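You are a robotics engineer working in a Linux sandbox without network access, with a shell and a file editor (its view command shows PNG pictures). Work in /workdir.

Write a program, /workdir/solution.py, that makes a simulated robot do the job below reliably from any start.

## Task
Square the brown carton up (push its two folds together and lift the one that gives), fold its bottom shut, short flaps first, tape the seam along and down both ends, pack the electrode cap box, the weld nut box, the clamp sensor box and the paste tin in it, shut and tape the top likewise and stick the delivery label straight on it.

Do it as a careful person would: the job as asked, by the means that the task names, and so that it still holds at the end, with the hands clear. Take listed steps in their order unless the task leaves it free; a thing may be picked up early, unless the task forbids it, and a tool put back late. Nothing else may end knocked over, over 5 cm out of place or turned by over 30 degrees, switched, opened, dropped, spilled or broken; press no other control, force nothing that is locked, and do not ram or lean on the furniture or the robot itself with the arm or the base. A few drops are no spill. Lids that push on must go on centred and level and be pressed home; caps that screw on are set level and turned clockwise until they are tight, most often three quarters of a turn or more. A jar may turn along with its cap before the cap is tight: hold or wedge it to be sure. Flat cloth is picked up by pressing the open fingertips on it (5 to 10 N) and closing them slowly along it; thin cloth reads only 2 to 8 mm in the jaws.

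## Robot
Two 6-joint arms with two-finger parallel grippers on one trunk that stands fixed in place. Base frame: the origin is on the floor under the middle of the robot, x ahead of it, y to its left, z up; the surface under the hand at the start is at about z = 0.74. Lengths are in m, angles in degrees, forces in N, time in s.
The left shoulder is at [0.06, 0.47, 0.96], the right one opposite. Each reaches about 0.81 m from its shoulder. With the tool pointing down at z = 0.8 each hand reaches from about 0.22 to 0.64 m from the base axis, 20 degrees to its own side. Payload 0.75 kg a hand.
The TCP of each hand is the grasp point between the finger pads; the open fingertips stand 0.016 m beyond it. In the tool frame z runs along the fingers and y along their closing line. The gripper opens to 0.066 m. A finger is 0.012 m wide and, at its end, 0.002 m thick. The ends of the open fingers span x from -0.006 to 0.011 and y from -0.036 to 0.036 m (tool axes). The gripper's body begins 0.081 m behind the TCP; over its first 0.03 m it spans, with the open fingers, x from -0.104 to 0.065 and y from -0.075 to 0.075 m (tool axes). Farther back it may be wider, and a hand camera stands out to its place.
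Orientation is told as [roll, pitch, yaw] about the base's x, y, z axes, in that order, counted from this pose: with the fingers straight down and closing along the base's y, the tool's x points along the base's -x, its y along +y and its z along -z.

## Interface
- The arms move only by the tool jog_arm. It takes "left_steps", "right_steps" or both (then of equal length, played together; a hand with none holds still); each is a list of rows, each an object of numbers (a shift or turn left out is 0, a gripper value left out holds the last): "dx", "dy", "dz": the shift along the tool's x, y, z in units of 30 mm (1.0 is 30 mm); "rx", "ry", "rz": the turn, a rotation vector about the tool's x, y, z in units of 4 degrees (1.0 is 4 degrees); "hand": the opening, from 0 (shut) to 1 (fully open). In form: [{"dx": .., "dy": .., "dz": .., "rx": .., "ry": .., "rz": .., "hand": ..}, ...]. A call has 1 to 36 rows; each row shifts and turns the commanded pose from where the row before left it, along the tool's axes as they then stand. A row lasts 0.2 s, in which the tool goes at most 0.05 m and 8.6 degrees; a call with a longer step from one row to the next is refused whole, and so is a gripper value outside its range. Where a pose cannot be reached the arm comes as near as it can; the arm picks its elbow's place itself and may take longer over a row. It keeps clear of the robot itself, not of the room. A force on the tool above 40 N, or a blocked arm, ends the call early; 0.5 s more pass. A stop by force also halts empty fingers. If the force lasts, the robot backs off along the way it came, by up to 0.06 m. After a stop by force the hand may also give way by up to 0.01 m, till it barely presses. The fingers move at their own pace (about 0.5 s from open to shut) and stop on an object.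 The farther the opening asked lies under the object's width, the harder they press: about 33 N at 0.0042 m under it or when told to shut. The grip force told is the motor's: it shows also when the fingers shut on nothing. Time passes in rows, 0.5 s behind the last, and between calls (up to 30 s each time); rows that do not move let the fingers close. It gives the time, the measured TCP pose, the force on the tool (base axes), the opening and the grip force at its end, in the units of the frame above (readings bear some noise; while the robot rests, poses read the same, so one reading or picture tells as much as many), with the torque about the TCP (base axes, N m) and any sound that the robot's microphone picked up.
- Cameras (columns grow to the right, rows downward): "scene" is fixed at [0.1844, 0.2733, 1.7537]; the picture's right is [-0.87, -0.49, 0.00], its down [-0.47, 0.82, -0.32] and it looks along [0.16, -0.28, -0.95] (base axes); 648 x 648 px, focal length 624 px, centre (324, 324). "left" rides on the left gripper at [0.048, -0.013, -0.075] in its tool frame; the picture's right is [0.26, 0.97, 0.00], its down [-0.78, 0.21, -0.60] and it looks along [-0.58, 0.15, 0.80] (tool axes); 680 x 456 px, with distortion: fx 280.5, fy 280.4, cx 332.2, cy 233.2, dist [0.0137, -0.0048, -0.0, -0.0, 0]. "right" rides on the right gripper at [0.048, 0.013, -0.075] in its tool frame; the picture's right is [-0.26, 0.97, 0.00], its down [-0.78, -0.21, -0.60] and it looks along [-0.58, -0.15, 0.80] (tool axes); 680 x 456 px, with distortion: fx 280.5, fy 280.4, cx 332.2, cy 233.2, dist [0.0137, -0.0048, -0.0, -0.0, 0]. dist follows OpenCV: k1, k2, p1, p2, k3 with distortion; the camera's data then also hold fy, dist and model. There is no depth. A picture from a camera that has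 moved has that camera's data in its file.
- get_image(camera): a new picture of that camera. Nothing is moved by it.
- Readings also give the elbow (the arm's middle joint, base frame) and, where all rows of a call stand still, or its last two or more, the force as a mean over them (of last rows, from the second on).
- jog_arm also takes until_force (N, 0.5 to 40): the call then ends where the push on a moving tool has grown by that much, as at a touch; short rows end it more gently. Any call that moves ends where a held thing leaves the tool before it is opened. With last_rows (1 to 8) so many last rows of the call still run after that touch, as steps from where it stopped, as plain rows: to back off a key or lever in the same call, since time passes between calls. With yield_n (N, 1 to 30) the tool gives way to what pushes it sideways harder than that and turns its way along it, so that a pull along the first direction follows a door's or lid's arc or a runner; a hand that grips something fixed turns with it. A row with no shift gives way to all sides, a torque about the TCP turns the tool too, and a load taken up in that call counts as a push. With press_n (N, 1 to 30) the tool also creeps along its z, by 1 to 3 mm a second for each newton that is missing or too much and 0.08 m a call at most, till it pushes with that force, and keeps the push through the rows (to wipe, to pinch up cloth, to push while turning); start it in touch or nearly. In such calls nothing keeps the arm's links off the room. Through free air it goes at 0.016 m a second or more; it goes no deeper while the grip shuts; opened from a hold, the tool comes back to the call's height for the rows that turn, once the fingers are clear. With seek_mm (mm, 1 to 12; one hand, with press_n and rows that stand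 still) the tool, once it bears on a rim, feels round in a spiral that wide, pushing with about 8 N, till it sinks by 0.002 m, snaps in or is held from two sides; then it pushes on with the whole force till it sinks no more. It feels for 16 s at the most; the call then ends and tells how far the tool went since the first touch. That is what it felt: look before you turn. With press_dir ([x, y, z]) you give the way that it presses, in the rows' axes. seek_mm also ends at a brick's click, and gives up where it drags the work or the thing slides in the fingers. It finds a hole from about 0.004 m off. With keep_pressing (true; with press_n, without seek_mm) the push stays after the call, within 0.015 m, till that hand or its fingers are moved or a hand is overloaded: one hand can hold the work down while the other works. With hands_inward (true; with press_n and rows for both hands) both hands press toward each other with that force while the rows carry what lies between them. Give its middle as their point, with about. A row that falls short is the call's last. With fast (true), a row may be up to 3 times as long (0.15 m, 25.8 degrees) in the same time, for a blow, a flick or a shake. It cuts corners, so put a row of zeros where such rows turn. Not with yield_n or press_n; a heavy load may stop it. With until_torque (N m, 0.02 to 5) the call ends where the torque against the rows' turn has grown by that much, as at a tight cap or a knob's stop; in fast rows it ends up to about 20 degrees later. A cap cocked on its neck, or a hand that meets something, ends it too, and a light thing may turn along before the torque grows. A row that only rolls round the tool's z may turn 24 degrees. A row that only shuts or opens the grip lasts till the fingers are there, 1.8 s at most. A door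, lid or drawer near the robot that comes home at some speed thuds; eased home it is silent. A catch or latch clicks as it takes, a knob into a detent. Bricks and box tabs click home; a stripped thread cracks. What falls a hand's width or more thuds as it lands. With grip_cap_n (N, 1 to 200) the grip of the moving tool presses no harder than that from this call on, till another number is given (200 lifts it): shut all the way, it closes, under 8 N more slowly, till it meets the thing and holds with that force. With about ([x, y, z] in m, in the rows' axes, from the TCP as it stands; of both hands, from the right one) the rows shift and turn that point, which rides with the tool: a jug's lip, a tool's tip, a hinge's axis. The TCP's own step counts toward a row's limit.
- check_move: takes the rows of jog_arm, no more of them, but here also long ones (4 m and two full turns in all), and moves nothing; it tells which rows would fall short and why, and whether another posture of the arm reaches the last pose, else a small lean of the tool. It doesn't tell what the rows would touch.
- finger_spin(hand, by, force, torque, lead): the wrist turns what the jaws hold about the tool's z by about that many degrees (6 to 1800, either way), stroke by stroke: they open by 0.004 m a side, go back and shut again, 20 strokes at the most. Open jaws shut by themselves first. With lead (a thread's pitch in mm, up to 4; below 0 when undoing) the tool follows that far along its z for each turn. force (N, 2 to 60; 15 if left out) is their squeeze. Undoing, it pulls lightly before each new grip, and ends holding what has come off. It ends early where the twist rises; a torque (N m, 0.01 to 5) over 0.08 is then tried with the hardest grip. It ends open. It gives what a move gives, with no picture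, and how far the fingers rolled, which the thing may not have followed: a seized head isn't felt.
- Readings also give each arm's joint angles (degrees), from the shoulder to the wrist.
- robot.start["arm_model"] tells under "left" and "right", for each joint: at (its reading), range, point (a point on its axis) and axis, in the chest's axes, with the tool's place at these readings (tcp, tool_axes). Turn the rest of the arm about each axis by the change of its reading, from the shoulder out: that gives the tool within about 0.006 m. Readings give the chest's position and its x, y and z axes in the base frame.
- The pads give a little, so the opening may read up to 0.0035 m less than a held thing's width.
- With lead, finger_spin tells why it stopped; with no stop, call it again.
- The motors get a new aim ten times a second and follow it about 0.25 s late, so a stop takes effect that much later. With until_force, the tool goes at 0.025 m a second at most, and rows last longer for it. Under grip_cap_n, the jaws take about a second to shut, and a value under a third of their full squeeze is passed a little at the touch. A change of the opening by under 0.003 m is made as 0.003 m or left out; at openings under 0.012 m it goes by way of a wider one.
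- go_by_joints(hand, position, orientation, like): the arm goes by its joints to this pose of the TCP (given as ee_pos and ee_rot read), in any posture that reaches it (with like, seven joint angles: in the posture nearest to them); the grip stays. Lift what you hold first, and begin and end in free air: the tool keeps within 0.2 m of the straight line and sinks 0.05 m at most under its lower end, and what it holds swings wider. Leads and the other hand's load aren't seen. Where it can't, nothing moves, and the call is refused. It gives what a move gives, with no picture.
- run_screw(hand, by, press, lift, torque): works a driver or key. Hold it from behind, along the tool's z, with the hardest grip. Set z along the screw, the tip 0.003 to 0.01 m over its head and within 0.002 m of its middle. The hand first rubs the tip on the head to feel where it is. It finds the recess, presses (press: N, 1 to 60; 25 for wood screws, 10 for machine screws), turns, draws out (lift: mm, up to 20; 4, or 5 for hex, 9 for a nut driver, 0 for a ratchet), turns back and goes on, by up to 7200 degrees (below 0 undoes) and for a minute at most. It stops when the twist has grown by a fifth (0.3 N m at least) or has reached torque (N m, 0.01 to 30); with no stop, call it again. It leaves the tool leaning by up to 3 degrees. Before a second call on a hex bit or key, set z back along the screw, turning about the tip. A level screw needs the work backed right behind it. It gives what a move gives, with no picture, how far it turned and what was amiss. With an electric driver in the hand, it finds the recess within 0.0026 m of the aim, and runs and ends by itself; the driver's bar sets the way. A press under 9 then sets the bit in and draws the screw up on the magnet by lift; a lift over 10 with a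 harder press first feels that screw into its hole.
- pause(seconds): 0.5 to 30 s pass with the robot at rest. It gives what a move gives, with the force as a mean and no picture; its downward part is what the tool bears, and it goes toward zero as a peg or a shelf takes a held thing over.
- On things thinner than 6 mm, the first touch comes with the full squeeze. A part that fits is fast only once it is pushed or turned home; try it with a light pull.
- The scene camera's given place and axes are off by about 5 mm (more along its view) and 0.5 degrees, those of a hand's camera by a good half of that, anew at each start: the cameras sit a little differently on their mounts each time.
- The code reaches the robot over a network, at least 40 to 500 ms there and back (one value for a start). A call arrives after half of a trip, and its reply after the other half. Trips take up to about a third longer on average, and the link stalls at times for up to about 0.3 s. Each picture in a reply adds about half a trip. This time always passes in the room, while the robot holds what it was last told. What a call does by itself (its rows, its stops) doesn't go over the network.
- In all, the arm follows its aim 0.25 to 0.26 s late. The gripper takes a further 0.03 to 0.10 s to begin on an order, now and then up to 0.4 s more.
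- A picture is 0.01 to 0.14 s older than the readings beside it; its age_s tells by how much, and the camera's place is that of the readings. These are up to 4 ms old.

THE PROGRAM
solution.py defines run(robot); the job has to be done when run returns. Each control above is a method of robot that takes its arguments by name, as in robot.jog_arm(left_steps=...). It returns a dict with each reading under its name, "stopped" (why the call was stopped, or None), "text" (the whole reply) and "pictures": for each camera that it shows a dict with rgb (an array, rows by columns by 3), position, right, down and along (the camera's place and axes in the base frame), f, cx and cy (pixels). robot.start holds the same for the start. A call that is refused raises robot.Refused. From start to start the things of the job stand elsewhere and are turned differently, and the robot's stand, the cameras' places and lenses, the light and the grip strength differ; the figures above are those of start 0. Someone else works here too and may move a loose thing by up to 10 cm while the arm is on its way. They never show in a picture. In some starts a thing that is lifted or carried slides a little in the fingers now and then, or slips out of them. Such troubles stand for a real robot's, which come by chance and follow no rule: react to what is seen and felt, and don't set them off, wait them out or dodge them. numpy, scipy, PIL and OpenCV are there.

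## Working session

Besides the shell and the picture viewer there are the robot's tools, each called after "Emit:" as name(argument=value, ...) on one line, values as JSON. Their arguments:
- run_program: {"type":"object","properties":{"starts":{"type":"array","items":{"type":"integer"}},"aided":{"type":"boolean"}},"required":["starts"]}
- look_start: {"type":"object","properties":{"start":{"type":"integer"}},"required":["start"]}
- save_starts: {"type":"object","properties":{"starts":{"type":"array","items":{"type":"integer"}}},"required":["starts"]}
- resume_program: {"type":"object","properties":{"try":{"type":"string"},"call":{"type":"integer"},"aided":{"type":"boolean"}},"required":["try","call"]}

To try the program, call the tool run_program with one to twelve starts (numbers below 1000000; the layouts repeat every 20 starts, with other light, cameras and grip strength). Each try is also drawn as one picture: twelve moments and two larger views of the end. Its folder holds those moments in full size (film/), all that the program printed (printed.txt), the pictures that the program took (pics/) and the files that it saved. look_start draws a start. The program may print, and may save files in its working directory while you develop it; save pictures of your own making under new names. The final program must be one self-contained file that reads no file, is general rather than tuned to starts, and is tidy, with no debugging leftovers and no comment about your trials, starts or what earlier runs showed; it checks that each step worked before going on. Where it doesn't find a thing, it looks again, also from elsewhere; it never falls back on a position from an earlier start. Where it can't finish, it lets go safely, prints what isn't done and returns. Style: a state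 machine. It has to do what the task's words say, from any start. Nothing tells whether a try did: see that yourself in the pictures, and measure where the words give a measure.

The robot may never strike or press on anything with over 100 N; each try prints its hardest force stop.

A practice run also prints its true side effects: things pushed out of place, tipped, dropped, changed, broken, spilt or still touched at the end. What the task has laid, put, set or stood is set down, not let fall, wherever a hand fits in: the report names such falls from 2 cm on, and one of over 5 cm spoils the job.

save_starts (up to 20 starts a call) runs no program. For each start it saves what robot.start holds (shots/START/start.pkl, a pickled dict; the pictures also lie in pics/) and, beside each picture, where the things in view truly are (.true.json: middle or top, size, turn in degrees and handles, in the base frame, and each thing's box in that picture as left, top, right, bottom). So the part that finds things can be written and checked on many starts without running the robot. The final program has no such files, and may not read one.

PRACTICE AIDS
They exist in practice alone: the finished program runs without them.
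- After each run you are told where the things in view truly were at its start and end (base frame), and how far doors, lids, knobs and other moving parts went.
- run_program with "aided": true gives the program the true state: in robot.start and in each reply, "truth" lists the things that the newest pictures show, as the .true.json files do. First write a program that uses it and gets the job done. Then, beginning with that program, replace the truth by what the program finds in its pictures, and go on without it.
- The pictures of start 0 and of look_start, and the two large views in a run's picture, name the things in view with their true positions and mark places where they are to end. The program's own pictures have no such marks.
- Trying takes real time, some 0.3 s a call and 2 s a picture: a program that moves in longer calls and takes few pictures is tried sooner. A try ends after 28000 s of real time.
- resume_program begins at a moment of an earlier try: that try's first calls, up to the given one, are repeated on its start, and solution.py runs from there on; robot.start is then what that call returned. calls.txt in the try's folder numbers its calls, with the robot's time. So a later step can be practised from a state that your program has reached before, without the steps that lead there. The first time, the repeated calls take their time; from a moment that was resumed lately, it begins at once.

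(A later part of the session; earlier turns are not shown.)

View /workdir/v/b.png

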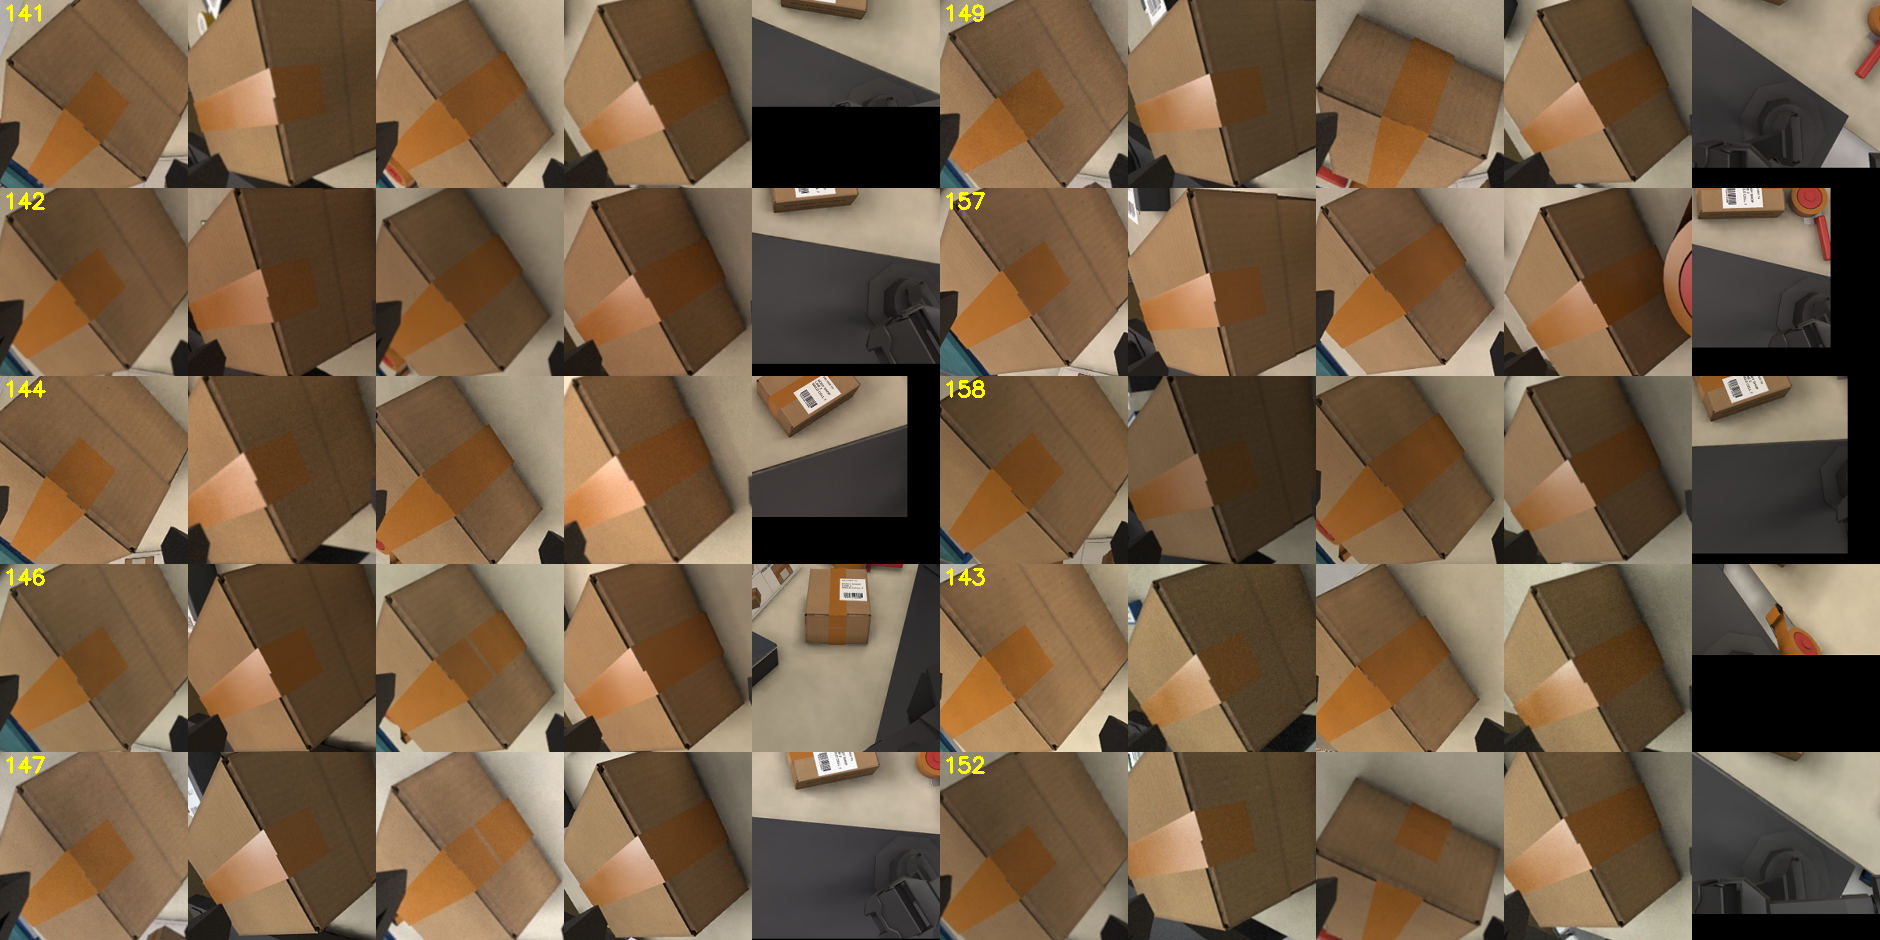

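View /workdir/v/c.png

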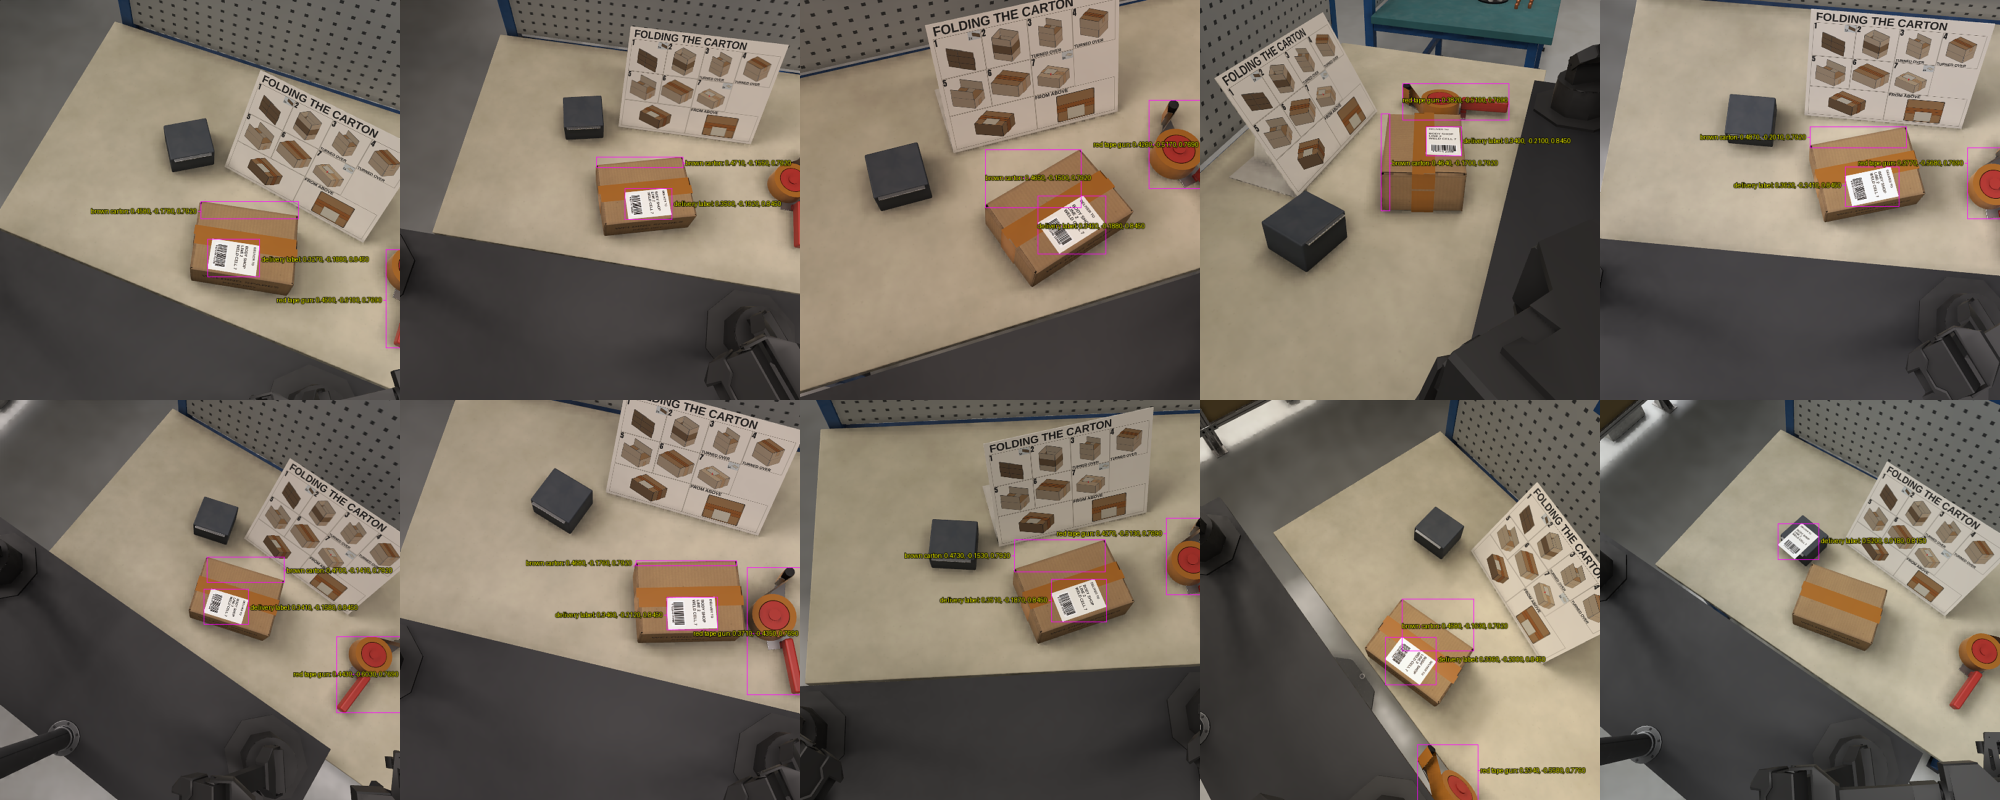

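View /workdir/runs/136_start152/film.png

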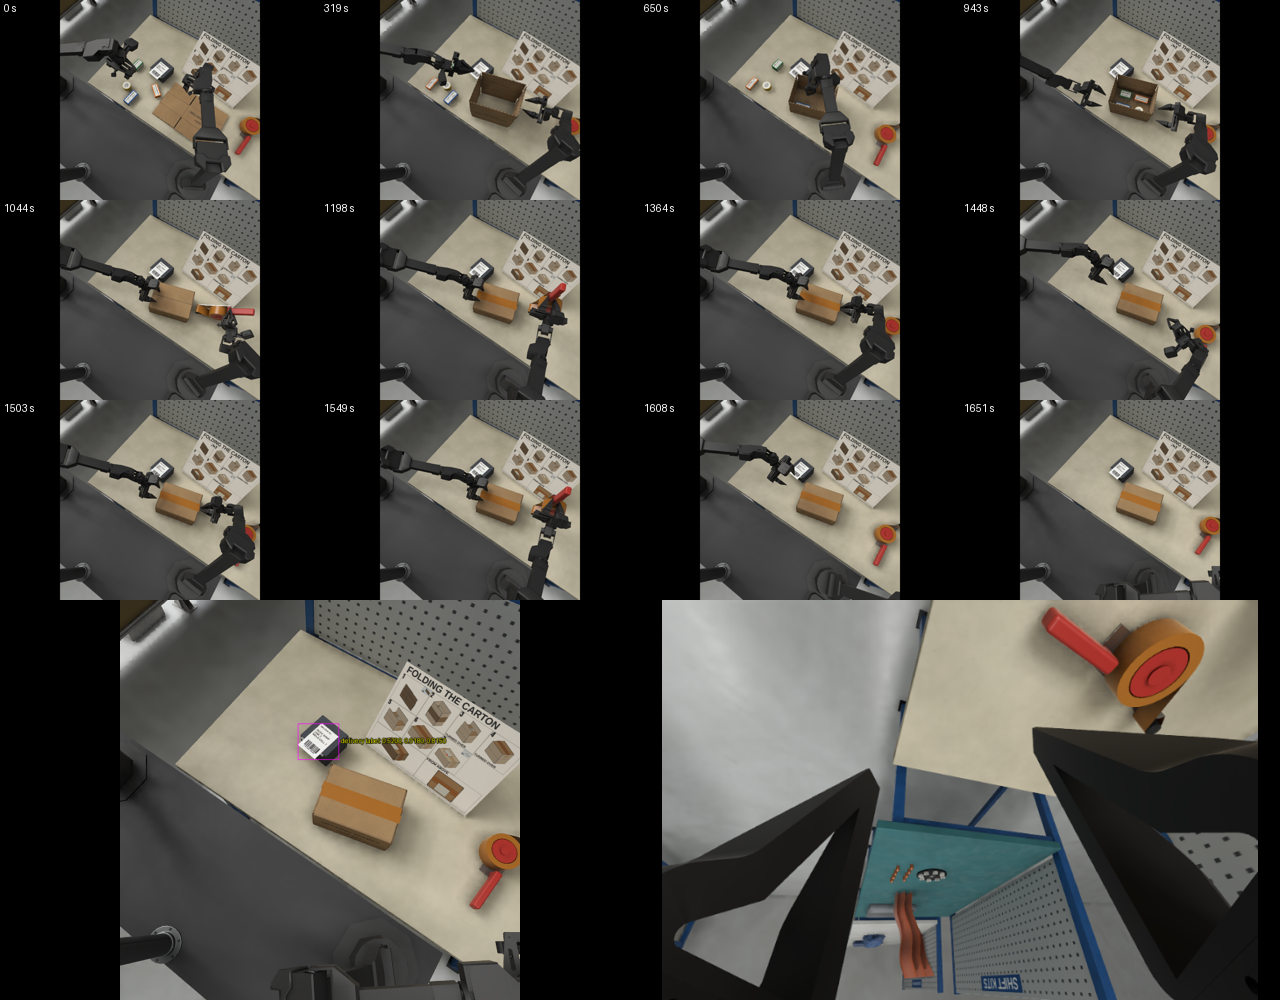

